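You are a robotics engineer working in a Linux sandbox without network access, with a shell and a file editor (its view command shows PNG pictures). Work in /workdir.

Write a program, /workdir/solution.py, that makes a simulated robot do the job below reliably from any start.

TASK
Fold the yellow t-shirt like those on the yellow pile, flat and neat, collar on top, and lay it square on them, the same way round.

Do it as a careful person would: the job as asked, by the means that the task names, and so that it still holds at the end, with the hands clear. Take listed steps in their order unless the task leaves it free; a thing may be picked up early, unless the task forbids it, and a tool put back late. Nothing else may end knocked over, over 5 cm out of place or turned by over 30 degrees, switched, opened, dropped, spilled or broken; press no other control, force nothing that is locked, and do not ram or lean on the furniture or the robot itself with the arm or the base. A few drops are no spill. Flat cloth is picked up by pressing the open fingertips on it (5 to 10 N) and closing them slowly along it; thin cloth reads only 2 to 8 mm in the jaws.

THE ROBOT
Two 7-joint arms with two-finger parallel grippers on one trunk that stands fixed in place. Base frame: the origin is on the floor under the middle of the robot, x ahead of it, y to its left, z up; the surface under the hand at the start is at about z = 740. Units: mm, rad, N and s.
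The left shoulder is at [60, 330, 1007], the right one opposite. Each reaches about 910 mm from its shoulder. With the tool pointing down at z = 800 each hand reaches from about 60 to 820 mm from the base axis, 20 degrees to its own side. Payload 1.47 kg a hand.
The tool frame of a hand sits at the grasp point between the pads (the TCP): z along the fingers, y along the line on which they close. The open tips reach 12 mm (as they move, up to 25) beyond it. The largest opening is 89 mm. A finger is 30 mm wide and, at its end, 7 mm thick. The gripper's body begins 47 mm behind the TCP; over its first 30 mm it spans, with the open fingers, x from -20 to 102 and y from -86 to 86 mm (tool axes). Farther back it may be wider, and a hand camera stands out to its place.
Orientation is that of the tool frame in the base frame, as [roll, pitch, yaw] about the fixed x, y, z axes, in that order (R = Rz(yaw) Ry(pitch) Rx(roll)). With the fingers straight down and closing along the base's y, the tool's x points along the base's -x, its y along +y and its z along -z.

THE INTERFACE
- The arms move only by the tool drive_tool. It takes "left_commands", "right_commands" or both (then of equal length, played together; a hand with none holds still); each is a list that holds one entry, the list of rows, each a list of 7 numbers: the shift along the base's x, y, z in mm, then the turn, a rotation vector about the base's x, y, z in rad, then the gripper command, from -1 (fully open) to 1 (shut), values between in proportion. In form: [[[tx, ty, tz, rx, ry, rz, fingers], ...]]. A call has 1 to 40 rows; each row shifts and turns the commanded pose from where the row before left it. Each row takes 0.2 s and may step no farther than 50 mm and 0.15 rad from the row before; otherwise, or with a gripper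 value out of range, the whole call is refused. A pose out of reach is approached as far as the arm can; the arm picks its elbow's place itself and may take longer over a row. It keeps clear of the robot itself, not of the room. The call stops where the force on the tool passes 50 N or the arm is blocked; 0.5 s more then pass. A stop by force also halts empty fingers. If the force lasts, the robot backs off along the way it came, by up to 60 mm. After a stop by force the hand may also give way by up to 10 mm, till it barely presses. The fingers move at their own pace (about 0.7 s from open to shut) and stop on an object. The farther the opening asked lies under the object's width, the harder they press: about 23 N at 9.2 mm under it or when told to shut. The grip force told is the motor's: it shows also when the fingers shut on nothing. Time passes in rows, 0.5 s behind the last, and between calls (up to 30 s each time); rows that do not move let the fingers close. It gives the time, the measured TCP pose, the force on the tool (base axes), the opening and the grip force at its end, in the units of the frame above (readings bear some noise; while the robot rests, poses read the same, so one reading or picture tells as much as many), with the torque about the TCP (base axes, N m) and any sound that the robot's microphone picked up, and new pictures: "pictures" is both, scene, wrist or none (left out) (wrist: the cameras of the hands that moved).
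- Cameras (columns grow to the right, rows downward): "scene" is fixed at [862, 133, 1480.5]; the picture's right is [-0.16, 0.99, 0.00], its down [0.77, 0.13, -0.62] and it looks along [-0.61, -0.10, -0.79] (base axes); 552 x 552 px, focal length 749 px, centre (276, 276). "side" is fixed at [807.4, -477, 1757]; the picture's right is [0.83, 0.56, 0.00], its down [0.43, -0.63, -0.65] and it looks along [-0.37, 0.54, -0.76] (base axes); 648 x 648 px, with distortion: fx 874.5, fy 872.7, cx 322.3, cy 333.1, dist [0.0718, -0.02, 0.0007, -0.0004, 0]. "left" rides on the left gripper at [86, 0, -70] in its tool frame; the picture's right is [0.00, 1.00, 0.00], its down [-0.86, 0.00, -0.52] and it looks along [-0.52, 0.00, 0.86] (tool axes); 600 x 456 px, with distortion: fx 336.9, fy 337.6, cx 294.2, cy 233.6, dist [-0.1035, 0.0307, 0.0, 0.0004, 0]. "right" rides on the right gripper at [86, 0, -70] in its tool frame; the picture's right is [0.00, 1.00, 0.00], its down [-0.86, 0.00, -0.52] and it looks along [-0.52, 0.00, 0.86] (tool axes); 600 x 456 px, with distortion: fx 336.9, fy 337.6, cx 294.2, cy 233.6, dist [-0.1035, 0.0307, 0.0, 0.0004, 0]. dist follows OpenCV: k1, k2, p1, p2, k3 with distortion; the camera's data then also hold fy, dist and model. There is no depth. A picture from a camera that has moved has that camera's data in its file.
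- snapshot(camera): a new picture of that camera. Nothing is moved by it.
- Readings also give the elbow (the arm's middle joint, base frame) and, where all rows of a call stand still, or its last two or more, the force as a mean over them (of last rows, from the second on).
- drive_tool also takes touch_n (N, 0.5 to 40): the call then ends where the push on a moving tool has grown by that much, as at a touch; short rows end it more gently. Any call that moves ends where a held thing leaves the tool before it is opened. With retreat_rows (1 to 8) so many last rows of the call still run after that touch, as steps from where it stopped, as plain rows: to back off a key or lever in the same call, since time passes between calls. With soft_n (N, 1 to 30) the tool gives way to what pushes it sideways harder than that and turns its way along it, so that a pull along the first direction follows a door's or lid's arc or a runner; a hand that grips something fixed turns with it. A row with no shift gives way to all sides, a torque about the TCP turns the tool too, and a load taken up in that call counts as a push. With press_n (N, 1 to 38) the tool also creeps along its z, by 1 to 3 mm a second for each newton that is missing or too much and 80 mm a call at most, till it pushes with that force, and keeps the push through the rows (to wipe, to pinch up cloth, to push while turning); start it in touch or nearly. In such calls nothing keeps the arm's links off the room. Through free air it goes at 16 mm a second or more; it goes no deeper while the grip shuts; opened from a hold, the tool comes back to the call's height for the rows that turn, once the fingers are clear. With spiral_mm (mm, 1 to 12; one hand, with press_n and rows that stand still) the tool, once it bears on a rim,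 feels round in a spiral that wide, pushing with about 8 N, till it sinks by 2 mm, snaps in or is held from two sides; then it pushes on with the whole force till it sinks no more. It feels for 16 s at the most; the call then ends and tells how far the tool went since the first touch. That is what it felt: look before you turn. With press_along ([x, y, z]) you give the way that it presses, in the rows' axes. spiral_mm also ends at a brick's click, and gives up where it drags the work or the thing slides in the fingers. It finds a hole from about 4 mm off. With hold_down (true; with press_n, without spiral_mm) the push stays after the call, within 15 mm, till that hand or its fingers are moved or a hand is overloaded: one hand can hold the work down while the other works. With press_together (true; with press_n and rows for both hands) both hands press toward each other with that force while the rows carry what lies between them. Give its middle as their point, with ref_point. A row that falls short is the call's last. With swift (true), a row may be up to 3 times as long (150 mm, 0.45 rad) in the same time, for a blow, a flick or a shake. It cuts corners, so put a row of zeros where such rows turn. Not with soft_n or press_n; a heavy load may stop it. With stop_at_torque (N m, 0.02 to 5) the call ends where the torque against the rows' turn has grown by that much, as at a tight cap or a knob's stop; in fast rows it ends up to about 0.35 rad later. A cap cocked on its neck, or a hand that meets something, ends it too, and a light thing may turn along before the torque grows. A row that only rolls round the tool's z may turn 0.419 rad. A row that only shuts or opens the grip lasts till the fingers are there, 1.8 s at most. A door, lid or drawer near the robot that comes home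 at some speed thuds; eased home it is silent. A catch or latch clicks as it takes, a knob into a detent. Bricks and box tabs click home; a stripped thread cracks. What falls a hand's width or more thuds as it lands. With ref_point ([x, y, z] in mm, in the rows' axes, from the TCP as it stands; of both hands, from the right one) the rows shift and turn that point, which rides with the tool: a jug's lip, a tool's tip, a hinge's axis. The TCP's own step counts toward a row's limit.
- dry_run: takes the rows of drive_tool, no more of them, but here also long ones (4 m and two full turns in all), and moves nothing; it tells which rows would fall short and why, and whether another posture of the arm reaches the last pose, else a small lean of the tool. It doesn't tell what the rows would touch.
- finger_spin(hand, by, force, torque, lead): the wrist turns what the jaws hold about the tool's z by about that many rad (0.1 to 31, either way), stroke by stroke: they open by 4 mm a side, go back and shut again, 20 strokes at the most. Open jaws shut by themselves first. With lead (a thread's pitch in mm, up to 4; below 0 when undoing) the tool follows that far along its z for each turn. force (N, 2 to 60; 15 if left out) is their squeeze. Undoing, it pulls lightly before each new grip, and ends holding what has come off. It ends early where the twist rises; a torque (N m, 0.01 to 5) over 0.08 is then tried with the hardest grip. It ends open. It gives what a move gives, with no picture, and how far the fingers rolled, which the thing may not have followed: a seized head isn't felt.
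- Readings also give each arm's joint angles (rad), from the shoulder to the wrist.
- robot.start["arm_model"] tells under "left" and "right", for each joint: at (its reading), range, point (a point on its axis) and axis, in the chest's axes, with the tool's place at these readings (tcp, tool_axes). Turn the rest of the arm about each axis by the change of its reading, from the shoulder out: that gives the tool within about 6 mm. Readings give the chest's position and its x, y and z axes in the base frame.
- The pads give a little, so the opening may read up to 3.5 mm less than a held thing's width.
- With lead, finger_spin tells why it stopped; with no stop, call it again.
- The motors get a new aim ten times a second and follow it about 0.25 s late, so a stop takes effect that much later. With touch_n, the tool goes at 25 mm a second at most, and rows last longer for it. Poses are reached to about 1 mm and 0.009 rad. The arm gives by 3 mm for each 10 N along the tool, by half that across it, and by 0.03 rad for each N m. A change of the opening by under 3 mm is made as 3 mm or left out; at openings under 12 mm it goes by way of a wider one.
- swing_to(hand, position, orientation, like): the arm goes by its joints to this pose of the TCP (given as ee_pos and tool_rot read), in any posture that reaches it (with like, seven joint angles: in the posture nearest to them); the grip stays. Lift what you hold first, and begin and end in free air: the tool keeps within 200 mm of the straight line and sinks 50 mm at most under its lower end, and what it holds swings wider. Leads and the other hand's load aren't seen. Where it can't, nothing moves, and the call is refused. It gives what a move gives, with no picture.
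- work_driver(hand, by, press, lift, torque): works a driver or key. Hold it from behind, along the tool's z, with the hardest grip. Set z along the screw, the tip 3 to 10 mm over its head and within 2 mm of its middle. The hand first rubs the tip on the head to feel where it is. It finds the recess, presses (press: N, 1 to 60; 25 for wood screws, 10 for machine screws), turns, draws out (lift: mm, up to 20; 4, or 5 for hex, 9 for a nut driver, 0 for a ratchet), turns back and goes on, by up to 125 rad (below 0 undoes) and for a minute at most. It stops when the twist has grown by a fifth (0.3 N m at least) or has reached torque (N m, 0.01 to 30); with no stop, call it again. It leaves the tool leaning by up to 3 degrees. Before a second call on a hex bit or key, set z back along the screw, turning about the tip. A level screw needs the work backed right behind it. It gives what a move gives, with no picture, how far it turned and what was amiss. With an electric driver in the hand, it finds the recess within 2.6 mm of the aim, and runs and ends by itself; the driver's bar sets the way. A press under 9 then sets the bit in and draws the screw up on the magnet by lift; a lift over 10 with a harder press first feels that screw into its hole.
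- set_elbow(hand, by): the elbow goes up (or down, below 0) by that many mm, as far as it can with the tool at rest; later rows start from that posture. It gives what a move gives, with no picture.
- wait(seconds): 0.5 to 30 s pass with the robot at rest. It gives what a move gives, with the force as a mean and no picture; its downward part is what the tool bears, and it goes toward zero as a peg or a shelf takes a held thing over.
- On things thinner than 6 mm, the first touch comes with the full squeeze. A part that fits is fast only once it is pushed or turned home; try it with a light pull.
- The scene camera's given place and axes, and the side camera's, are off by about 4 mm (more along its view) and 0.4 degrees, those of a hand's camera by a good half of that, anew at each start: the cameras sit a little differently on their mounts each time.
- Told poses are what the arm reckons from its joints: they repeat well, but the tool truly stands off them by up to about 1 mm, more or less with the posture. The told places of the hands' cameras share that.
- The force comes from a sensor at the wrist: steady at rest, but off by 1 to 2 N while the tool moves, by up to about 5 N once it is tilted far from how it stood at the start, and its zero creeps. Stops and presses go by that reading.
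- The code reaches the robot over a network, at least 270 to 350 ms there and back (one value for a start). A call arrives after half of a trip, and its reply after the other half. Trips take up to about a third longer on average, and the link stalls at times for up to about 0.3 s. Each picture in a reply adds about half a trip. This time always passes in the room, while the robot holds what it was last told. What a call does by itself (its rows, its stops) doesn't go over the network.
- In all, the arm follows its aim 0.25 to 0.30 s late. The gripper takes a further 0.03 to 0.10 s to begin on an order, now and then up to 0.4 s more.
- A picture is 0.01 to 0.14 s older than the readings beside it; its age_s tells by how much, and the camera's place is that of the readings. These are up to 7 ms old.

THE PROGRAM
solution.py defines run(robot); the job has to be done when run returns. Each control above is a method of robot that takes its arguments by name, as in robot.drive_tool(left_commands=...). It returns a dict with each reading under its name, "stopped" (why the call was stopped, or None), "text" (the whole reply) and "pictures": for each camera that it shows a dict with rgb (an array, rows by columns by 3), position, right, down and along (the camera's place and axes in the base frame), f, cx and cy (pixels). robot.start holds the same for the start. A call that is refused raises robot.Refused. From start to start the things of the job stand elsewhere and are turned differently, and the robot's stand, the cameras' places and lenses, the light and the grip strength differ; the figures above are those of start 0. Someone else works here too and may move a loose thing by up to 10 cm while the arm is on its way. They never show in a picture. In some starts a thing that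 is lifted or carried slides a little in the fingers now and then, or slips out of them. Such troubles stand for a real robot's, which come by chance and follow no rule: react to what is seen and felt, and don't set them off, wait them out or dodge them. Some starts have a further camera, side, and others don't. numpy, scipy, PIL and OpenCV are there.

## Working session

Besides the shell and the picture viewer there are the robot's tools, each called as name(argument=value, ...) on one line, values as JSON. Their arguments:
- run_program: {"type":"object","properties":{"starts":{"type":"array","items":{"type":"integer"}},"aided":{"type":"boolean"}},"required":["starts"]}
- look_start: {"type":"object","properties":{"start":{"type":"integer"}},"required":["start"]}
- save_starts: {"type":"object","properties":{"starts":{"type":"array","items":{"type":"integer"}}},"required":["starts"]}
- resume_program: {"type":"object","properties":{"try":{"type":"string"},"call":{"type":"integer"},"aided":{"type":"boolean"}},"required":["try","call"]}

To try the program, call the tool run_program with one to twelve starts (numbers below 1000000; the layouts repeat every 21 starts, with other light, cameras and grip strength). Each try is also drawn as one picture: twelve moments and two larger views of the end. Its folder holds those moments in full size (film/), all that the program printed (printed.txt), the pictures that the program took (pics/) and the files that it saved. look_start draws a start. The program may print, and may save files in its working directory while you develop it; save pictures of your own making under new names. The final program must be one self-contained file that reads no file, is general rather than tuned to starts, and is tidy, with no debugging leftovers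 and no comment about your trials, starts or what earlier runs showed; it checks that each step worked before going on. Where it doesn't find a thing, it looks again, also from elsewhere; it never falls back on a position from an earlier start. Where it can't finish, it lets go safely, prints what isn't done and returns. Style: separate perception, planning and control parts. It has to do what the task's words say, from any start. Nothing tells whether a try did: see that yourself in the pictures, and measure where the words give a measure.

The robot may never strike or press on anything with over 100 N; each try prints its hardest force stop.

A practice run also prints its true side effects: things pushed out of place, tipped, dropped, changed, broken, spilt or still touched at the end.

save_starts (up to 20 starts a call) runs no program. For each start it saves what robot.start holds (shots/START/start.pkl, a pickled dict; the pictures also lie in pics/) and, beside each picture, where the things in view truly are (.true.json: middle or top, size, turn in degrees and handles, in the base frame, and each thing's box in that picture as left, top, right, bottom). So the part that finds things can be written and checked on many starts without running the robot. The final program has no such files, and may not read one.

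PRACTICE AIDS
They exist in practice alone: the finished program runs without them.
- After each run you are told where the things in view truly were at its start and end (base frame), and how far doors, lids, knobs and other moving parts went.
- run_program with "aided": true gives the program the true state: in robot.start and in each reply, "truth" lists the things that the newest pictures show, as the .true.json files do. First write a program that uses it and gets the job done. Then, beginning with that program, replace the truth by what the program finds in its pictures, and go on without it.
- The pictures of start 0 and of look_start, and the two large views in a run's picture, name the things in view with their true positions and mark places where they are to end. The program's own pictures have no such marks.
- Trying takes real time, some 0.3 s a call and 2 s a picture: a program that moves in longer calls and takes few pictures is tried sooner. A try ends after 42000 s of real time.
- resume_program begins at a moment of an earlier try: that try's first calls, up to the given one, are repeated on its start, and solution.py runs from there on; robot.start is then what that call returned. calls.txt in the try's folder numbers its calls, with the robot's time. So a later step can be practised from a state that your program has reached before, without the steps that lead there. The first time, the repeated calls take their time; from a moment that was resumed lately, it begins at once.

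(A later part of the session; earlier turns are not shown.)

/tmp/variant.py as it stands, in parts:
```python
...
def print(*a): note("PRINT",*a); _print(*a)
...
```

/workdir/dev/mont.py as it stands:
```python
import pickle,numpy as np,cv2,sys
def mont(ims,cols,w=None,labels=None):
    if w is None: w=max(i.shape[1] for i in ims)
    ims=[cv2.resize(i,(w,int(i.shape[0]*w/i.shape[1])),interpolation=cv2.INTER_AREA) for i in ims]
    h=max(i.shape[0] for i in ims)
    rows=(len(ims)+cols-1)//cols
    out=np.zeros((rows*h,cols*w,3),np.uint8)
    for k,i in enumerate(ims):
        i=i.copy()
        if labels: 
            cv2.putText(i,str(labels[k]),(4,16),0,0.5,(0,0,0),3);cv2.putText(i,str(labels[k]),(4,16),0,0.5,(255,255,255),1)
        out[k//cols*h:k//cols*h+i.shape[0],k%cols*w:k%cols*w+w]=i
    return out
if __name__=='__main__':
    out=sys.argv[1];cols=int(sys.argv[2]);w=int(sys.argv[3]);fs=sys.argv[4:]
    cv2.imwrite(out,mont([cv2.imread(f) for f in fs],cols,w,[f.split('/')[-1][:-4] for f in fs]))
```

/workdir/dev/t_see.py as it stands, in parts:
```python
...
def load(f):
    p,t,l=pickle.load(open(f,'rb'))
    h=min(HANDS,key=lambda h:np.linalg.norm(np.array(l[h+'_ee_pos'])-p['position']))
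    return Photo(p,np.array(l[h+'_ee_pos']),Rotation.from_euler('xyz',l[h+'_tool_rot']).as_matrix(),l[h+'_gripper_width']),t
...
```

View /workdir/runs/028_start75/pics/199_left.png

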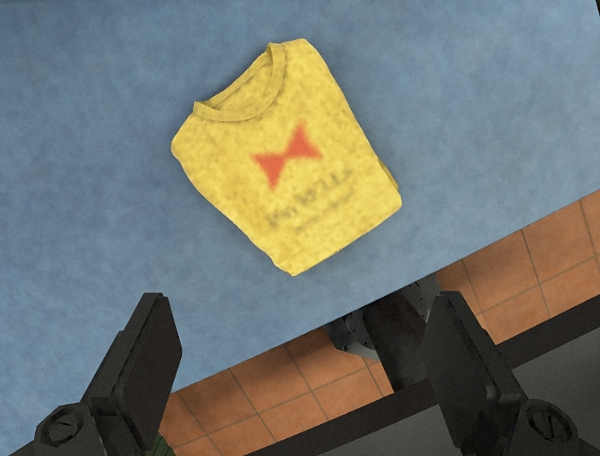

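View /workdir/runs/028_start75/film.png

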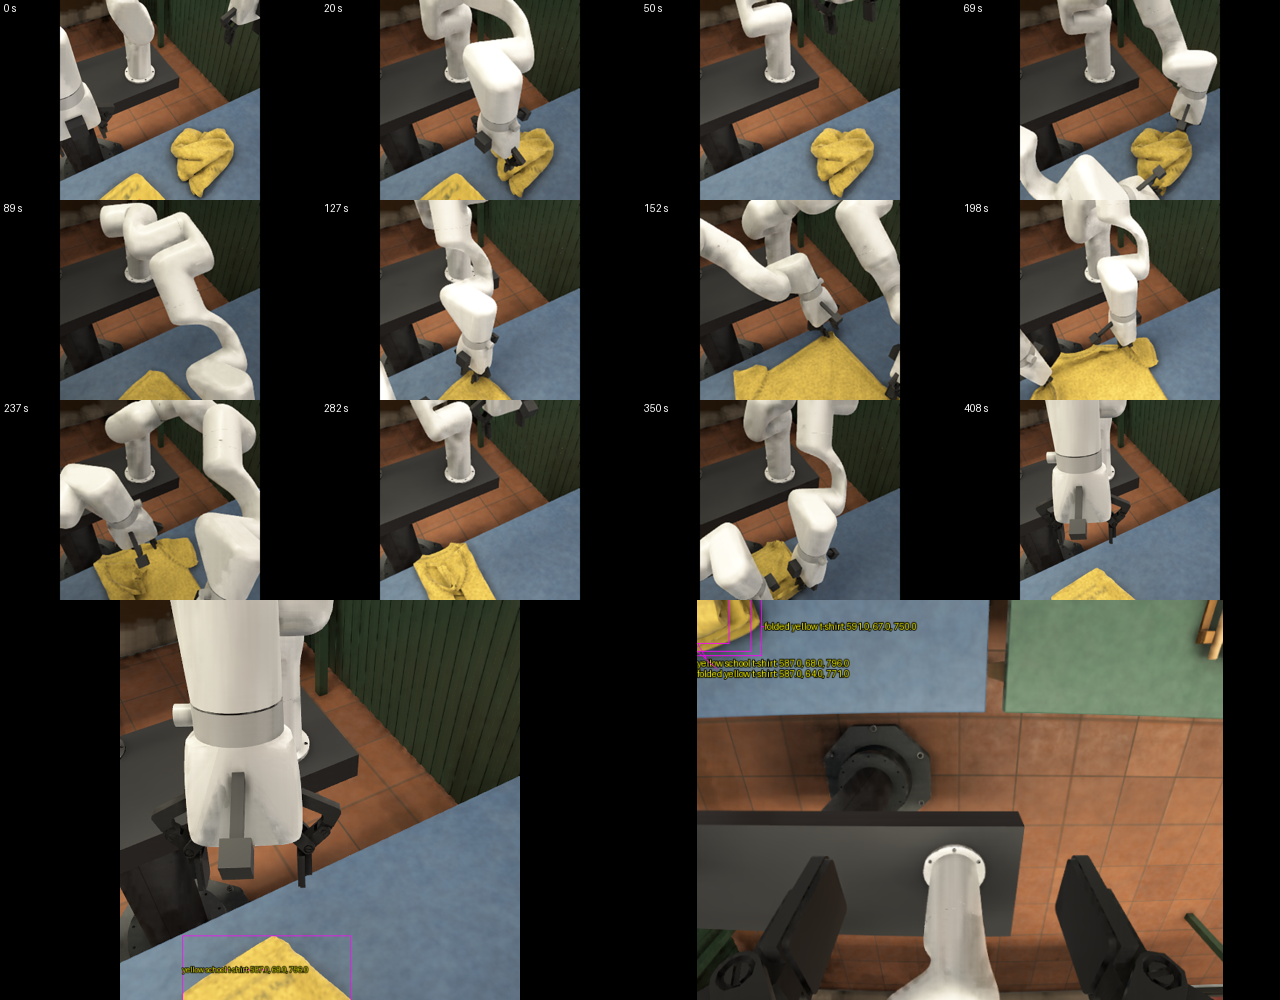

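run_program(starts=[42,29,32,47,55,57])

```text
start 42: the program ran to its end; ended at 553 s after 230 calls; force stops 0; side effects: none; picture: runs/029_start42/film.png
truly, at the start (base frame, mm): yellow school t-shirt middle [549.0, 94.0, 766.0], its own corners (two of the hem, then the upper outer ends) [[565.0, 84.0, 741.0], [543.0, 147.0, 741.0], [528.0, 186.0, 745.0], [600.0, 9.0, 741.0]], the middle of its top edge [570.0, 207.0, 741.0], 24% lying open; folded yellow t-shirt middle [739.0, -244.0, 771.0], turned -61.0 degrees; folded yellow t-shirt middle [741.0, -256.0, 750.0], turned -64.0 degrees
truly, at the end (base frame, mm): yellow school t-shirt middle [728.0, -260.0, 797.0], its own corners (two of the hem, then the upper outer ends) [[790.0, -212.0, 791.0], [832.0, -291.0, 789.0], [780.0, -281.0, 809.0], [734.0, -166.0, 797.0]], the middle of its top edge [832.0, -209.0, 783.0], 27% lying open; folded yellow t-shirt middle [739.0, -253.0, 771.0], turned -65.0 degrees; folded yellow t-shirt middle [741.0, -256.0, 750.0], turned -65.0 degrees
Sliding the pile.
Spreading the shirt by two corners.
Spreading the shirt by two corners.
Setback: it found no way there; nothing moved
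Setback: it found no way there; nothing moved
Setback: it found no way there; nothing moved
Spreading the shirt by its shoulders.
Spreading the shirt by its hem.
Folding a side in.
Folding a side in.
Folding the shirt in half.
Sliding the pile.
Laying the shirt on the pile.
Setback: a pinch did not take all layers
Laying the shirt on the pile.
Its print lies 3 mm across and 13 mm up from the pile's, turned by 6 degrees; 0 square mm of cloth hang over.
Sliding the pile.
Done: the shirt lies folded on the pile.

start 29: the program ran to its end; ended at 558 s after 212 calls; force stops 0; side effects: none; picture: runs/029_start29/film.png
truly, at the start (base frame, mm): yellow school t-shirt middle [528.0, 194.0, 766.0], its own corners (two of the hem, then the upper outer ends) [[545.0, 185.0, 741.0], [519.0, 247.0, 741.0], [502.0, 285.0, 745.0], [584.0, 112.0, 741.0]], the middle of its top edge [543.0, 308.0, 741.0], 24% lying open; folded yellow t-shirt middle [523.0, -263.0, 771.0], turned -105.0 degrees; folded yellow t-shirt middle [519.0, -272.0, 750.0], turned -107.0 degrees
truly, at the end (base frame, mm): yellow school t-shirt middle [510.0, -263.0, 797.0], its own corners (two of the hem, then the upper outer ends) [[595.0, -250.0, 790.0], [568.0, -292.0, 790.0], [547.0, -251.0, 799.0], [541.0, -220.0, 809.0]], the middle of its top edge [623.0, -301.0, 783.0], 27% lying open; folded yellow t-shirt middle [523.0, -263.0, 771.0], turned -105.0 degrees; folded yellow t-shirt middle [519.0, -272.0, 750.0], turned -107.0 degrees
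Spreading the shirt by two corners.
Spreading the shirt by two corners.
Setback: the cloth slipped out of the fingers
Spreading the shirt by two corners.
Spreading the shirt by its shoulders.
Spreading the shirt by its hem.
Spreading the shirt by its shoulders.
Spreading the shirt by its hem.
Folding a side in.
Folding a side in.
Folding the shirt in half.
Laying the shirt on the pile.
Its print lies 11 mm across and 13 mm up from the pile's, turned by -2 degrees; 0 square mm of cloth hang over.
Done: the shirt lies folded on the pile.

start 32: the program ran to its end; ended at 2047 s after 809 calls; force stops 0; side effects: none; picture: runs/029_start32/film.png
truly, at the start (base frame, mm): yellow school t-shirt middle [523.0, 223.0, 766.0], its own corners (two of the hem, then the upper outer ends) [[540.0, 215.0, 741.0], [513.0, 276.0, 741.0], [495.0, 314.0, 745.0], [581.0, 143.0, 741.0]], the middle of its top edge [536.0, 337.0, 741.0], 24% lying open; folded yellow t-shirt middle [532.0, -122.0, 771.0], turned -69.0 degrees; folded yellow t-shirt middle [534.0, -129.0, 750.0], turned -72.0 degrees
truly, at the end (base frame, mm): yellow school t-shirt middle [514.0, -122.0, 797.0], its own corners (two of the hem, then the upper outer ends) [[569.0, -57.0, 783.0], [573.0, -117.0, 787.0], [584.0, -114.0, 785.0], [531.0, -53.0, 806.0]], the middle of its top edge [629.0, -79.0, 783.0], 29% lying open; folded yellow t-shirt middle [525.0, -117.0, 771.0], turned -66.0 degrees; folded yellow t-shirt middle [527.0, -122.0, 750.0], turned -66.0 degrees
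Sliding the pile.
Spreading the shirt by two corners.
Setback: the cloth slipped out of the fingers
Spreading the shirt by two corners.
Spreading the shirt by two corners.
Taking the shirt to a free spot.
Spreading the shirt by two corners.
Setback: the cloth slipped out of the fingers
Spreading the shirt by two corners.
Spreading the shirt by two corners.
Setback: the cloth slipped out of the fingers
Taking the shirt to a free spot.
Spreading the shirt by two corners.
Spreading the shirt by its hem.
Folding a side in.
Folding a side in.
Folding the shirt in half.
Taking the shirt to a free spot.
Spreading the shirt by two corners.
Spreading the shirt by its hem.
Spreading the shirt by its shoulders.
Folding a side in.
Folding a side in.
Folding the shirt in half.
Laying the shirt on the pile.
Its print lies 16 mm across and 26 mm up from the pile's, turned by -4 degrees; 584 square mm of cloth hang over.
Taking the shirt to a free spot.
Spreading the shirt by two corners.
Spreading the shirt by two corners.
Spreading the shirt by two corners.
Spreading the shirt by its shoulders.
Spreading the shirt by its hem.
Spreading the shirt by its shoulders.
Spreading the shirt by its hem.
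Folding a side in.
Folding a side in.
Folding the shirt in half.
Laying the shirt on the pile.
Its print lies 22 mm across and 14 mm up from the pile's, turned by -8 degrees; 0 square mm of cloth hang over.
Taking the shirt to a free spot.
Spreading the shirt by two corners.
Spreading the shirt by two corners.
Spreading the shirt by its shoulders.
Folding a side in.
Folding a side in.
Folding the shirt in half.
Laying the shirt on the pile.
Its print lies 10 mm across and 14 mm up from the pile's, turned by -5 degrees; 0 square mm of cloth hang over.
Sliding the pile.
Done: the shirt lies folded on the pile.

start 47: the program ran to its end; ended at 1164 s after 457 calls; force stops 0; side effects: none; picture: runs/029_start47/film.png
truly, at the start (base frame, mm): yellow school t-shirt middle [529.0, 17.0, 766.0], its own corners (two of the hem, then the upper outer ends) [[547.0, 13.0, 741.0], [505.0, 65.0, 741.0], [478.0, 97.0, 745.0], [605.0, -46.0, 741.0]], the middle of its top edge [511.0, 131.0, 741.0], 24% lying open; folded yellow t-shirt middle [649.0, -370.0, 771.0], turned -73.0 degrees; folded yellow t-shirt middle [651.0, -374.0, 750.0], turned -75.0 degrees
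truly, at the end (base frame, mm): yellow school t-shirt middle [632.0, -376.0, 796.0], its own corners (two of the hem, then the upper outer ends) [[702.0, -311.0, 790.0], [721.0, -417.0, 791.0], [705.0, -344.0, 787.0], [636.0, -284.0, 795.0]], the middle of its top edge [737.0, -340.0, 783.0], 29% lying open; folded yellow t-shirt middle [648.0, -376.0, 771.0], turned -75.0 degrees; folded yellow t-shirt middle [649.0, -373.0, 750.0], turned -75.0 degrees
Sliding the pile.
Spreading the shirt by two corners.
Spreading the shirt by its hem.
Spreading the shirt by its shoulders.
Folding a side in.
Folding a side in.
Folding the shirt in half.
Laying the shirt on the pile.
Its print lies -16 mm across and 8 mm up from the pile's, turned by 11 degrees; 824 square mm of cloth hang over.
Taking the shirt to a free spot.
Spreading the shirt by two corners.
Spreading the shirt by two corners.
Spreading the shirt by its shoulders.
Spreading the shirt by its hem.
Folding a side in.
Folding a side in.
Folding the shirt in half.
Laying the shirt on the pile.
Its print lies -12 mm across and 1 mm up from the pile's, turned by 17 degrees; 884 square mm of cloth hang over.
Taking the shirt to a free spot.
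Spreading the shirt by two corners.
Spreading the shirt by two corners.
Spreading the shirt by its shoulders.
Folding a side in.
Folding a side in.
Folding the shirt in half.
Laying the shirt on the pile.
Its print lies -5 mm across and 3 mm up from the pile's, turned by 8 degrees; 0 square mm of cloth hang over.
Sliding the pile.
Done: the shirt lies folded on the pile.

start 55: the program ran to its end; ended at 515 s after 201 calls; force stops 0; side effects: none; picture: runs/029_start55/film.png
truly, at the start (base frame, mm): yellow school t-shirt middle [393.0, 39.0, 766.0], its own corners (two of the hem, then the upper outer ends) [[410.0, 33.0, 741.0], [375.0, 90.0, 741.0], [353.0, 125.0, 745.0], [460.0, -33.0, 741.0]], the middle of its top edge [390.0, 154.0, 741.0], 24% lying open; folded yellow t-shirt middle [519.0, -392.0, 771.0], turned -64.0 degrees; folded yellow t-shirt middle [521.0, -403.0, 750.0], turned -66.0 degrees
truly, at the end (base frame, mm): yellow school t-shirt middle [502.0, -399.0, 797.0], its own corners (two of the hem, then the upper outer ends) [[562.0, -321.0, 789.0], [576.0, -397.0, 793.0], [550.0, -400.0, 794.0], [513.0, -316.0, 803.0]], the middle of its top edge [595.0, -347.0, 783.0], 27% lying open; folded yellow t-shirt middle [519.0, -392.0, 771.0], turned -64.0 degrees; folded yellow t-shirt middle [521.0, -403.0, 750.0], turned -66.0 degrees
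Spreading the shirt by two corners.
Spreading the shirt by two corners.
Spreading the shirt by two corners.
Spreading the shirt by its hem.
Spreading the shirt by its shoulders.
Spreading the shirt by its hem.
Folding a side in.
Folding a side in.
Folding the shirt in half.
Laying the shirt on the pile.
Its print lies 3 mm across and -1 mm up from the pile's, turned by 4 degrees; 0 square mm of cloth hang over.
Done: the shirt lies folded on the pile.

start 57: the program ran to its end; ended at 669 s after 258 calls; force stops 0; side effects: none; picture: runs/029_start57/film.png
truly, at the start (base frame, mm): yellow school t-shirt middle [413.0, 165.0, 766.0], its own corners (two of the hem, then the upper outer ends) [[429.0, 154.0, 741.0], [412.0, 219.0, 741.0], [401.0, 260.0, 745.0], [456.0, 76.0, 741.0]], the middle of its top edge [445.0, 276.0, 741.0], 24% lying open; folded yellow t-shirt middle [578.0, -73.0, 771.0], turned -56.0 degrees; folded yellow t-shirt middle [580.0, -84.0, 750.0], turned -58.0 degrees
truly, at the end (base frame, mm): yellow school t-shirt middle [580.0, -94.0, 796.0], its own corners (two of the hem, then the upper outer ends) [[615.0, -19.0, 789.0], [654.0, -101.0, 792.0], [611.0, -64.0, 796.0], [635.0, -85.0, 797.0]], the middle of its top edge [692.0, -43.0, 783.0], 31% lying open; folded yellow t-shirt middle [585.0, -89.0, 771.0], turned -63.0 degrees; folded yellow t-shirt middle [587.0, -93.0, 750.0], turned -63.0 degrees
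Sliding the pile.
Taking the shirt to a free spot.
Spreading the shirt by two corners.
Spreading the shirt by two corners.
Spreading the shirt by two corners.
Taking the shirt to a free spot.
Spreading the shirt by two corners.
Spreading the shirt by its hem.
Spreading the shirt by its shoulders.
Folding a side in.
Folding a side in.
Folding the shirt in half.
Sliding the pile.
Laying the shirt on the pile.
Its print lies 15 mm across and 21 mm up from the pile's, turned by -3 degrees; 0 square mm of cloth hang over.
Done: the shirt lies folded on the pile.
```

```bash
cd /workdir && cat dev/ends.py && python dev/ends.py 029
```

```text
import cv2,sys,glob
sys.path.insert(0,'dev')
from mont import mont
ds=sorted(glob.glob(f'runs/{sys.argv[1]}_start*'))
cv2.imwrite('view/a.png',mont([cv2.imread(d+'/film.png')[600:,690:1230] for d in ds],3,540,[d[5:] for d in ds]))
```

View /workdir/view/a.png

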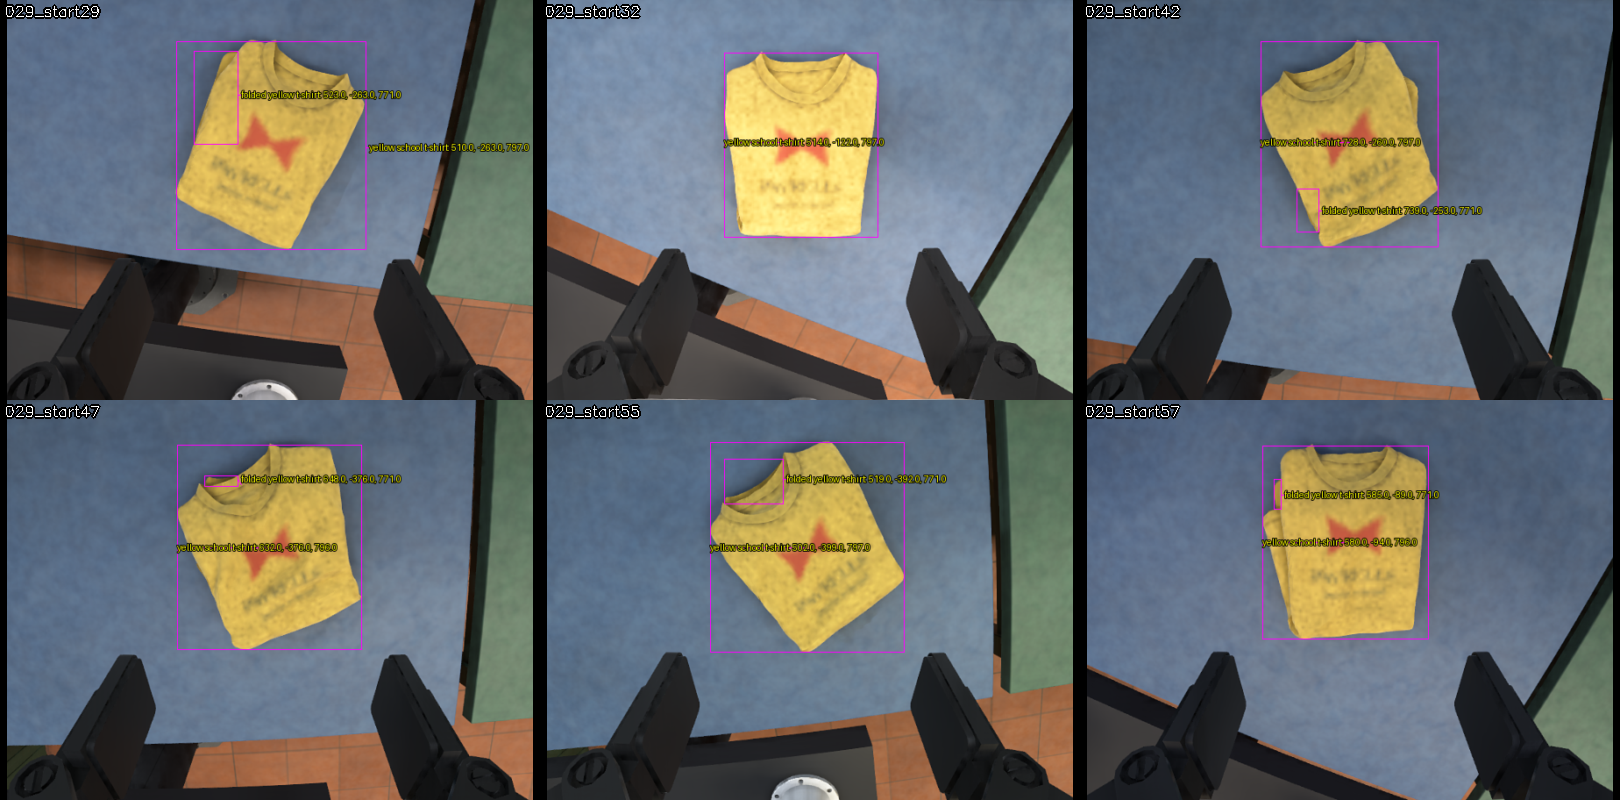

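```bash
cd /workdir && for d in runs/028_* runs/029_*; do echo $d $(ls $d/pics | grep png | tail -3 | tr '\n' ' '); done; ls runs/029_start57 runs/029_start57/film; cat runs/029_start57/pics/$(ls runs/029_start57/pics | grep json | tail -1); ls dev; grep -n "^def \|^class \|^    def " solution.py
```

```text
runs/028_start23 157_left.png 158_right.png 165_right.png
runs/028_start28 155_left.png 156_right.png 165_right.png
runs/028_start45 584_left.png 585_right.png 592_right.png
runs/028_start59 307_right.png 312_right.png 324_right.png
runs/028_start60 982_left.png 989_left.png 990_right.png
runs/028_start75 185_right.png 188_right.png 199_left.png
runs/029_start29 243_left.png 244_right.png 250_right.png
runs/029_start32 862_right.png 865_right.png 875_right.png
runs/029_start42 256_right.png 259_right.png 270_right.png
runs/029_start47 500_right.png 503_right.png 512_right.png
runs/029_start55 233_left.png 234_right.png 241_right.png
runs/029_start57 294_right.png 300_right.png 303_right.png
runs/029_start57:
calls.txt
film
film.png
pics
printed.txt
solution.py

runs/029_start57/film:
00_0s.png
01_27s.png
02_53s.png
03_87s.png
04_122s.png
05_157s.png
06_206s.png
07_266s.png
08_335s.png
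09_442s.png
10_549s.png
11_669s.png
{"position": [589.3, -89.8, 1180.1], "right": [0.4133, -0.9106, -0.0008], "down": [-0.8914, -0.4048, 0.204], "along": [-0.186, -0.0836, -0.979], "f": 336.9, "cx": 294.2, "cy": 233.6, "fy": 337.6, "dist": [-0.1035, 0.0307, 0.0, 0.0004, 0], "model": "radial", "age_s": 0.02}ba.py
build.sh
cache.py
cl.py
dl.py
e1.py
e2.py
e3.py
e4.py
e5.py
e6.py
ends.py
fd.py
feas.py
fin.py
hooks.py
lay.py
lib.py
mock.py
mock_script.py
mont.py
msum.sh
ov.py
pk.py
pl.py
pp.py
sheet.py
show.py
src_v1
src_v2
src_v3
src_v4
src_v5
src_v6
src_v7
src_v8
stack.py
sum.sh
t10.py
t11.py
t16.py
t2.py
t3.py
t4.py
t5.py
t6.py
t7.py
t8.py
t9.py
t_pile.py
t_see.py
t_tip.py
top.py
tr.py
v0.py
v1.py
v2.py
v3.py
v4.py
v5.py
v6.py
v7.py
v8.py
v9.py
x1.py
x3.py
x4.py
x5.py
x_common.py
xb.sh
43:class Setback(Exception):
51:def finger_reach(opening):
56:def unit(z):
60:def normed(vectors):
64:def dot(a, b):
68:def pairs(z):
73:def in_space(z, height):
78:def mirrored(z):
83:def both_sides(place, side=1):
88:def both_halves(half):
93:def box(half):
98:def resampled(line, step):
106:class Frame:
111:    def world(self, local):
114:    def local(self, world):
117:    def each(self, local):
121:    def __getitem__(self, index):
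124:    def off(self, other):
128:    def is_near(self, other, distance, angle):
133:def frame_grid(x, y, angles):
138:def best_frame(local, world, weight=None):
170:def cells(z):
177:def hull_mask(points):
183:def morphed(mask, operation, size):
188:def depth_in(mask):
195:def smoothed(values, mask, width):
201:def blobs(mask, least_area):
208:class Photo:
211:    def __init__(self, picture, tcp, axes, opening):
223:    def pixels(self, points):
236:    def top_view(self, height):
241:    def hidden_by(self, corners, height):
248:class TopView:
251:    def __init__(self, rgb, seen):
263:    def brightness(self):
268:    def lettering(self, frame):
275:class Table:
278:    def __init__(self):
284:    def add(self, view):
292:    def off_walls(self, points):
295:    def margin(self, points):
300:def find_bows(view, table):
312:def find_piles(photo, table):
321:def find_top(photo, table, pile):
327:def overhang(photo, table, pile, allowed):
335:class Form:
342:    def doubled(self):
346:class Cloth:
349:    def __init__(self, photos, table, pile):
380:    def traced(self):
390:    def depth(self, points):
394:    def nearest(self, points):
398:    def onward(self, index, run):
402:    def along(self, index, run=0.0):
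406:    def inward(self, index, span=16.0):
410:    def tips(self, least_bend=0.7):
418:    def edge(self, frame, side, levels):
424:    def end(self, frame, across):
430:    def settle(self, shape, frame):
439:    def matches(self, shape, most):
449:    def neck(self, hem):
470:    def hem(self, other_than=()):
490:    def form(self, meant):
500:    def length(self, frame):
504:    def lies_open(self, frame, side):
510:    def flat_form(self, collar):
530:    def folded_form(self, frame, sides):
546:    def middle_line(self, form):
555:    def inner_points(self):
560:    def corner_grip(self, frame, side, inset):
568:    def sleeve_grip(self, frame, side, inset):
574:    def still_at(self, photo, point):
608:class Pose:
615:    def axes(self):
621:    def tip(self, axes):
625:def penalty(value, fine, limit):
631:def cheapest(ways):
636:def posture(hand, poses):
663:class Hold:
673:    def known(self):
676:    def course(self, site, side):
684:class Fold:
694:    def goals(self):
698:    def route(self, frame, order):
706:class Push:
709:    def __init__(self, start, goal):
721:    def bent(angle):
725:    def pile(self, share):
729:    def swept(self):
733:    def pose(self, hand, share, gap=0.0):
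740:    def poses(self, hand, count):
746:def side_fold(side, corner, sleeve, second=False):
756:def cross_fold(corners):
771:def shoulder_hold(grips, arc, inset):
778:def hem_hold(grips, inset):
784:def loose_hold(half):
793:class Planner:
796:    def __init__(self, table, pile):
802:    def off_pile(self, points, height=0.0):
809:    def reach_cost(self, hand, point, height=0.0):
817:    def pair_cost(self, left, right, height=0.0):
823:    def stroke_cost(self, sites, fold):
828:    def hold_cost(self, sites, place, side):
832:    def folding_cost(self, sites):
837:    def course_cost(self, hold, sites, side):
841:    def edge_cost(self, points):
845:    def pile_cost(self, points):
849:    def free_spot(self, hand, avoid=None):
863:    def options(self, hand, poses, cost):
875:    def stance(choices):
886:    def pinch(self, points, ridges, height=0.0, askew=1.3, nearest=290.0):
896:    def carry(self, stance, route, most=np.inf):
921:    def handle(self, points, ridge, route, **pinching):
934:    def reachable(self, hold, side, step):
945:    def outlook(self, hold, sites, face):
957:    def sites(self, hold, side, order):
967:    def rise(self, points, span, height):
976:    def laying(hold, site, side, now):
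981:    def spreading(self, hold):
1002:    def spreading_held(self, hold, stance):
1016:    def fold(self, fold, frame):
1021:    def folding_effort(self, site):
1028:    def landing(self, grips, length):
1035:    def descent(self, grips, length):
1039:    def delivery(self, frame, grips, length):
1053:    def landing_cost(self, piles):
1058:    def room_cost(self, piles):
1071:    def pusher_cost(self, push, hand, cloth=None):
1081:    def push_cost(self, start, goals, cloth=None):
1089:    def push(self, wish, home, cloth):
1108:def glide(start, end, step=150.0):
1126:def look_pose(hand, target, height):
1136:def looking_hand(table, target, height):
1138:    def cost(hand):
1146:def rest_pose(hand):
1162:class Arms:
1165:    def __init__(self, robot, table):
1171:    def tcp(self, hand):
1174:    def axes(self, hand):
1177:    def tip(self, hand):
1180:    def pose(self, hand):
1187:    def stance(self, hands=HANDS):
1190:    def opening(self, hand):
1193:    def holds(self, hand):
1196:    def swivel(self, hand):
1201:    def is_wound(self, hand):
1206:    def photo(self, hand):
1212:    def swing(self, hand, pose):
1220:    def raise_elbows(self, hands):
1227:    def drive(self, rows, **options):
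1240:    def rows_through(self, stances, paces):
1257:    def follow(self, stances, paces=45.0, jaws=None, touch=None):
1271:    def travel(self, stance, jaws):
1286:    def pinch(self, stance, opening, thickness, shift=0j):
1300:    def carry(self, stances, paces):
1306:    def release(self, stance, away, stroke):
1315:    def push(self, stances):
1324:    def lift(self, hands):
1337:def command(opening):
1342:def raised(stance, by, shift=0j):
1357:class Allowance:
1360:    def __init__(self, steps, seconds):
1364:    def covers(self, more):
1370:class Job:
1373:    def __init__(self, robot):
1391:    def photo_of(self, target, height=LOOK_HEIGHT):
1400:    def survey(self):
1418:    def pile_in(self, photo):
1425:    def find_pile(self):
1434:    def look(self):
1452:    def inset(self):
1456:    def hover(self, stance, opening):
1464:    def take(self, stance, opening=PINCH_OPEN, thickness=5.0, shift=0j):
1471:    def put_down(self, hand, avoid=None):
1484:    def let_go(self):
1496:    def fetch(self, points, height=0.0, avoid=None):
1511:    def slide_pile(self, wish):
1526:    def return_pile(self):
1543:    def holds(self):
1559:    def spread(self, flat):
1576:    def far_tips(self):
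1598:    def shake_out(self, stances):
1611:    def stretch(self, stance):
1621:    def lay(self, hold, site, flight, descent):
1631:    def next_folds(self, form, farther):
1641:    def fold(self, form):
1663:    def deliver(self, form):
1690:    def pile_moved(self):
1698:    def lies_neatly(self):
1712:    def inspect(self):
1720:    def take_off_pile(self):
1726:    def carry_on(self, form):
1732:    def start_over(self, flat):
1739:    def advance(self):
1758:    def repeat(self, step, allowance):
1774:def run(robot):
```

```bash
cd /workdir && cat > dev/meas.py <<'E'
import cv2,sys,glob,json,numpy as np
sys.path.insert(0,'dev')
from mont import mont
T={'029_start42':(739,-253,-65),'029_start29':(523,-263,-105),'029_start32':(525,-117,-66),'029_start47':(648,-376,-75),'029_start55':(519,-392,-64),'029_start57':(585,-89,-63)}
S=1.7;H=160
def rect(f,x,y,t,z):
    c=json.load(open(f[:-4]+'.json'));im=cv2.imread(f)
    n=int(2*H*S);u=(np.arange(n)+.5)/S-H
    U,V=np.meshgrid(u,-u)
    w=complex(x,y)+(U+1j*V)*np.exp(1j*np.radians(t))
    P=np.stack([w.real,w.imag,np.full(w.shape,z)],-1)-c['position']
    a=P@np.array(c['right']);b=P@np.array(c['down']);d=P@np.array(c['along'])
    a/=d;b/=d;k1,k2,p1,p2,k3=c['dist'];r=a*a+b*b;g=1+k1*r+k2*r*r+k3*r**3
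    A=a*g+2*p1*a*b+p2*(r+2*a*a);B=b*g+p1*(r+2*b*b)+2*p2*a*b
    return cv2.remap(im,(A*c['f']+c['cx']).astype('f4'),(B*c['fy']+c['cy']).astype('f4'),cv2.INTER_CUBIC),U,V
def px(a,b): return int((a+H)*S),int((H-b)*S)
def tile(k,x,y,t,z=790,f=None):
    f=f or sorted(glob.glob(f'runs/{k}/pics/*.png'),key=lambda s:int(s.split('/')[-1].split('_')[0]))[-1]
    o,U,V=rect(f,x,y,t,z)
    m=(o[...,2].astype(int)-o[...,0]>25).astype('u1')
    n,l=cv2.connectedComponents(m);m=l==l[l.shape[0]//2,l.shape[1]//2]
    lv=range(-100,101,20)
    L=[U[m&(abs(V-v)<2)].min() if (m&(abs(V-v)<2)).any() else np.nan for v in lv];R=[U[m&(abs(V-v)<2)].max() if (m&(abs(V-v)<2)).any() else np.nan for v in lv]
    print(k,'x %.0f..%.0f y %.0f..%.0f'%(U[m].min(),U[m].max(),V[m].min(),V[m].max()),'size %.0f x %.0f'%(np.ptp(U[m]),np.ptp(V[m])))
    print('   L',np.round(L),'\n   R',np.round(R))
    for e,col in((0,(255,0,0)),(15,(0,0,255)),(-25,(0,160,0)),(25,(0,160,0))):
        cv2.rectangle(o,px(-94.5-e,114.5+e),px(94.5+e,-114.5-e),col,1)
    return o
if __name__=='__main__':
    cv2.imwrite('view/a.png',mont([tile(k,*v) for k,v in T.items()],3,544,list(T)))
E
python dev/meas.py; sed -n 296,333p solution.py; sed -n 1660,1785p solution.py
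```

```text
029_start42 x -96..107 y -124..122 size 203 x 246
   L [-77. -81. -83. -84. -86. -90. -93. -95. -96. -94. -78.] 
   R [ 87.  95.  94.  93.  93.  94. 101. 107.  96.  90.  86.]
029_start29 x -87..103 y -128..117 size 191 x 245
   L [-82. -81. -81. -81. -84. -84. -85. -86. -87. -85. -68.] 
   R [ 95.  95.  95.  96.  98. 101. 103. 103. 103. 103.  92.]
029_start32 x -96..100 y -119..123 size 196 x 241
   L [-85. -86. -86. -87. -89. -91. -94. -96. -94. -93. -90.] 
   R [ 86.  86.  88.  89.  92.  94.  97.  99.  99. 100.  97.]
029_start47 x -105..106 y -126..119 size 211 x 244
   L [ -94.  -98.  -97.  -97.  -98. -103. -103. -105. -105. -103.  -68.] 
   R [ 91.  91.  90.  91.  94.  99. 100. 104. 105. 106.  87.]
029_start55 x -100..99 y -132..102 size 199 x 234
   L [-90. -91. -91. -93. -95. -97. -99. -99. -97. -93. -54.] 
   R [87. 87. 88. 90. 93. 96. 99. 99. 99. 97. 47.]
029_start57 x -103..109 y -123..127 size 211 x 251
   L [ -81.  -81.  -86.  -89.  -93.  -96. -100. -103.  -85.  -85.  -74.] 
   R [ 93.  94.  97.  99. 101. 103. 104. 106. 107. 109. 106.]
        """How far points lie inside the table's edge."""
        return self.margins[cells(points)]


def find_bows(view, table):
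    """For each whole bow, the two frames in which a folded shirt may lie that bears it."""
    found = []
    for bow in blobs(morphed(view.red & table.top, cv2.MORPH_CLOSE, 3), 0.7 * BOW_AREA):
        points = MAP[bow]
        if len(points) * CELL ** 2 > 1.35 * BOW_AREA or not view.seen[morphed(bow, cv2.MORPH_DILATE, 5)].all():
            continue
        across = np.sqrt(unit(np.mean((points - points.mean()) ** 2)))
        found.append([Frame(points.mean() - turn * BOW_PLACE, turn) for turn in (across, -across)])
    return found


def find_piles(photo, table):
    """Frames of all that looks like the pile: a bow with lettering below it on a rectangle of cloth."""
    view = photo.top_view(PILE_HEIGHT)
    frames = [max(ways, key=view.lettering) for ways in find_bows(view, table)
              if all(view.seen[cells(frame.world(LETTERING))].all() for frame in ways)]
    return [frame for frame in frames if view.blue[cells(frame.world(0.75 * PILE_RIM))].mean() < 0.03
            and view.yellow[cells(frame.world(1.35 * PILE_RIM))].mean() < 0.45]


def find_top(photo, table, pile):
    """The frame of the shirt that lies face up on the pile, as its bow tells it; or None."""
    frames = (frame for ways in find_bows(photo.top_view(PILE_HEIGHT + PACKET_HEIGHT), table) for frame in ways)
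    return next((frame for frame in frames if frame.is_near(pile, 150, np.pi / 2)), None)


def overhang(photo, table, pile, allowed):
    """The area of the cloth on the pile that reaches farther than allowed beyond the pile's edges."""
    yellow = morphed(photo.top_view(0).yellow & table.top, cv2.MORPH_OPEN, 3)
    room = photo.hidden_by(pile.world(box(PILE_HALF + allowed * (1 + 1j))), PILE_HEIGHT + PACKET_HEIGHT)
    return sum((part & ~room).sum() * CELL ** 2 for part in blobs(yellow, 6000) if (part & room).any())



    # ---- laying it on the pile

    def deliver(self, form):
        """Lift the folded shirt by its spine and lay it on the pile; gives False if it is out of reach."""
        frame = self.cloth.middle_line(form)
        for inset in SPINE_INSETS:
            grips = np.array([self.cloth.corner_grip(frame, side, inset + 1j * (self.inset() + 2)) for side in (1, -1)])
            cost, pinch, flight, descent = self.plan.delivery(frame, grips, form.length)
            if np.isfinite(cost):
                break
        else:
            return False
        print("Laying the shirt on the pile.")
        self.take(pinch[0], SPINE_OPEN, 20.0)
        if min(self.arms.opening(hand) for hand in HANDS) < 4.5:
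            raise Setback("a pinch did not take all layers")
        self.arms.carry(flight, 30)
        self.meant, self.passes = None, []
        if self.pile_moved():
            over = self.plan.landing(grips, form.length)[0]
            now = {hand: pose.point for hand, pose in flight[-1].items()}, over[1]
            _, descent = self.plan.carry(flight[-1], glide(now, over) + self.plan.descent(grips, form.length))
            if not descent:
                raise Setback("the pile has been moved out of reach")
        self.arms.carry(descent, 15)
        self.delivered = True
        self.arms.release(descent[-1], -1j * self.plan.pile.turn, STROKE)
        return True

    def pile_moved(self):
        """Whether the cameras of the hands that hang over the pile see it in a new place."""
        piles = [pile for pile in (self.pile_in(self.arms.photo(hand)) for hand in HANDS) if pile is not None]
        moved = bool(piles) and all(abs(pile.origin - self.plan.pile.origin) > 15 for pile in piles)
        if moved:
            self.plan.pile = Frame(np.mean([pile.origin for pile in piles]), unit(np.mean([pile.turn for pile in piles])))
        return moved

    def lies_neatly(self):
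        """Whether the shirt on top of the pile shows its print in the right place and keeps within the edges."""
        pile = self.plan.pile
        for height in (CLOSE_HEIGHT, LOOK_HEIGHT):
            photo = self.photo_of(pile.origin, height)
            seen = find_top(photo, self.table, pile)
            if seen:
                self.top = Frame(pile.local(seen.origin), seen.turn / pile.turn)
                off, askew, over = self.top.origin, np.angle(self.top.turn), overhang(photo, self.table, pile, 10)
                print(f"Its print lies {off.real:.0f} mm across and {off.imag:.0f} mm up from the pile's, "
                      f"turned by {np.degrees(askew):.0f} degrees; {over:.0f} square mm of cloth hang over.")
                return abs(off.real) < 20 and -5 < off.imag < 30 and abs(askew) < 0.19 and over < 150
        return False

    def inspect(self):
        """Give True if the shirt is to stay on the pile; take it off if it is not neat and can be folded anew."""
        self.neat = self.lies_neatly()
        if self.neat or not self.allowance.covers(ATTEMPT_STEPS):
            return True
        self.take_off_pile()
        return False

    def take_off_pile(self):
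        self.delivered, self.top = False, None
        self.fetch(self.plan.pile.world(np.array([0, 50j, -50j])), PILE_HEIGHT)

    # ---- one step after the other

    def carry_on(self, form):
        """Take the next step with a shirt that lies square and face down; gives False if it is out of reach."""
        if form.doubled:
            return self.slide_pile(self.plan.landing_cost) or self.deliver(form)
        return self.fold(form)

    def start_over(self, flat):
        """Take the next step with a shirt that has to be laid out anew."""
        if self.meant or self.setbacks % 3 == 2:
            self.fetch(self.cloth.inner_points())
        elif self.setbacks or not self.slide_pile(self.plan.room_cost):
            self.spread(flat)

    def advance(self):
        """Look, and take the next step; gives True once the shirt lies on the pile to stay."""
        if self.plan is None:
            self.survey()
        if self.delivered:
            return self.inspect()
        self.find_pile()
        self.look()
        if not self.cloth.found:
            self.take_off_pile()
            return False
        form = self.cloth.form(self.meant)
        if form and not self.cloth.face_up:
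            if self.setbacks < 4 and self.carry_on(form):
                return False
            self.plan.tried.append(form.frame)
        self.start_over(flat=form is not None)
        return False

    def repeat(self, step, allowance):
        """Take a step again and again, also after setbacks; gives whether it told in time that its work is done."""
        self.allowance, self.setbacks = allowance, 0
        while allowance.covers(1) and self.setbacks < MOST_SETBACKS:
            allowance.taken += 1
            try:
                if step():
                    return True
                self.setbacks = 0
            except (Setback, self.arms.robot.Refused) as trouble:
                print("Setback:", trouble)
                self.setbacks += 1
                self.let_go()
        return False


def run(robot):
    job = Job(robot)
    job.repeat(job.advance, Allowance(steps=72, seconds=35500))
    returned = job.repeat(job.return_pile, Allowance(steps=8, seconds=5000))
    if not job.delivered:
        print("Not done: the shirt does not lie folded on the pile.")
    elif not job.neat:
        print("Not done: the shirt lies on the pile, but not neatly.")
    if not returned:
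        print("Not done: the pile does not stand where it stood.")
    if job.neat and returned:
        print("Done: the shirt lies folded on the pile.")
```

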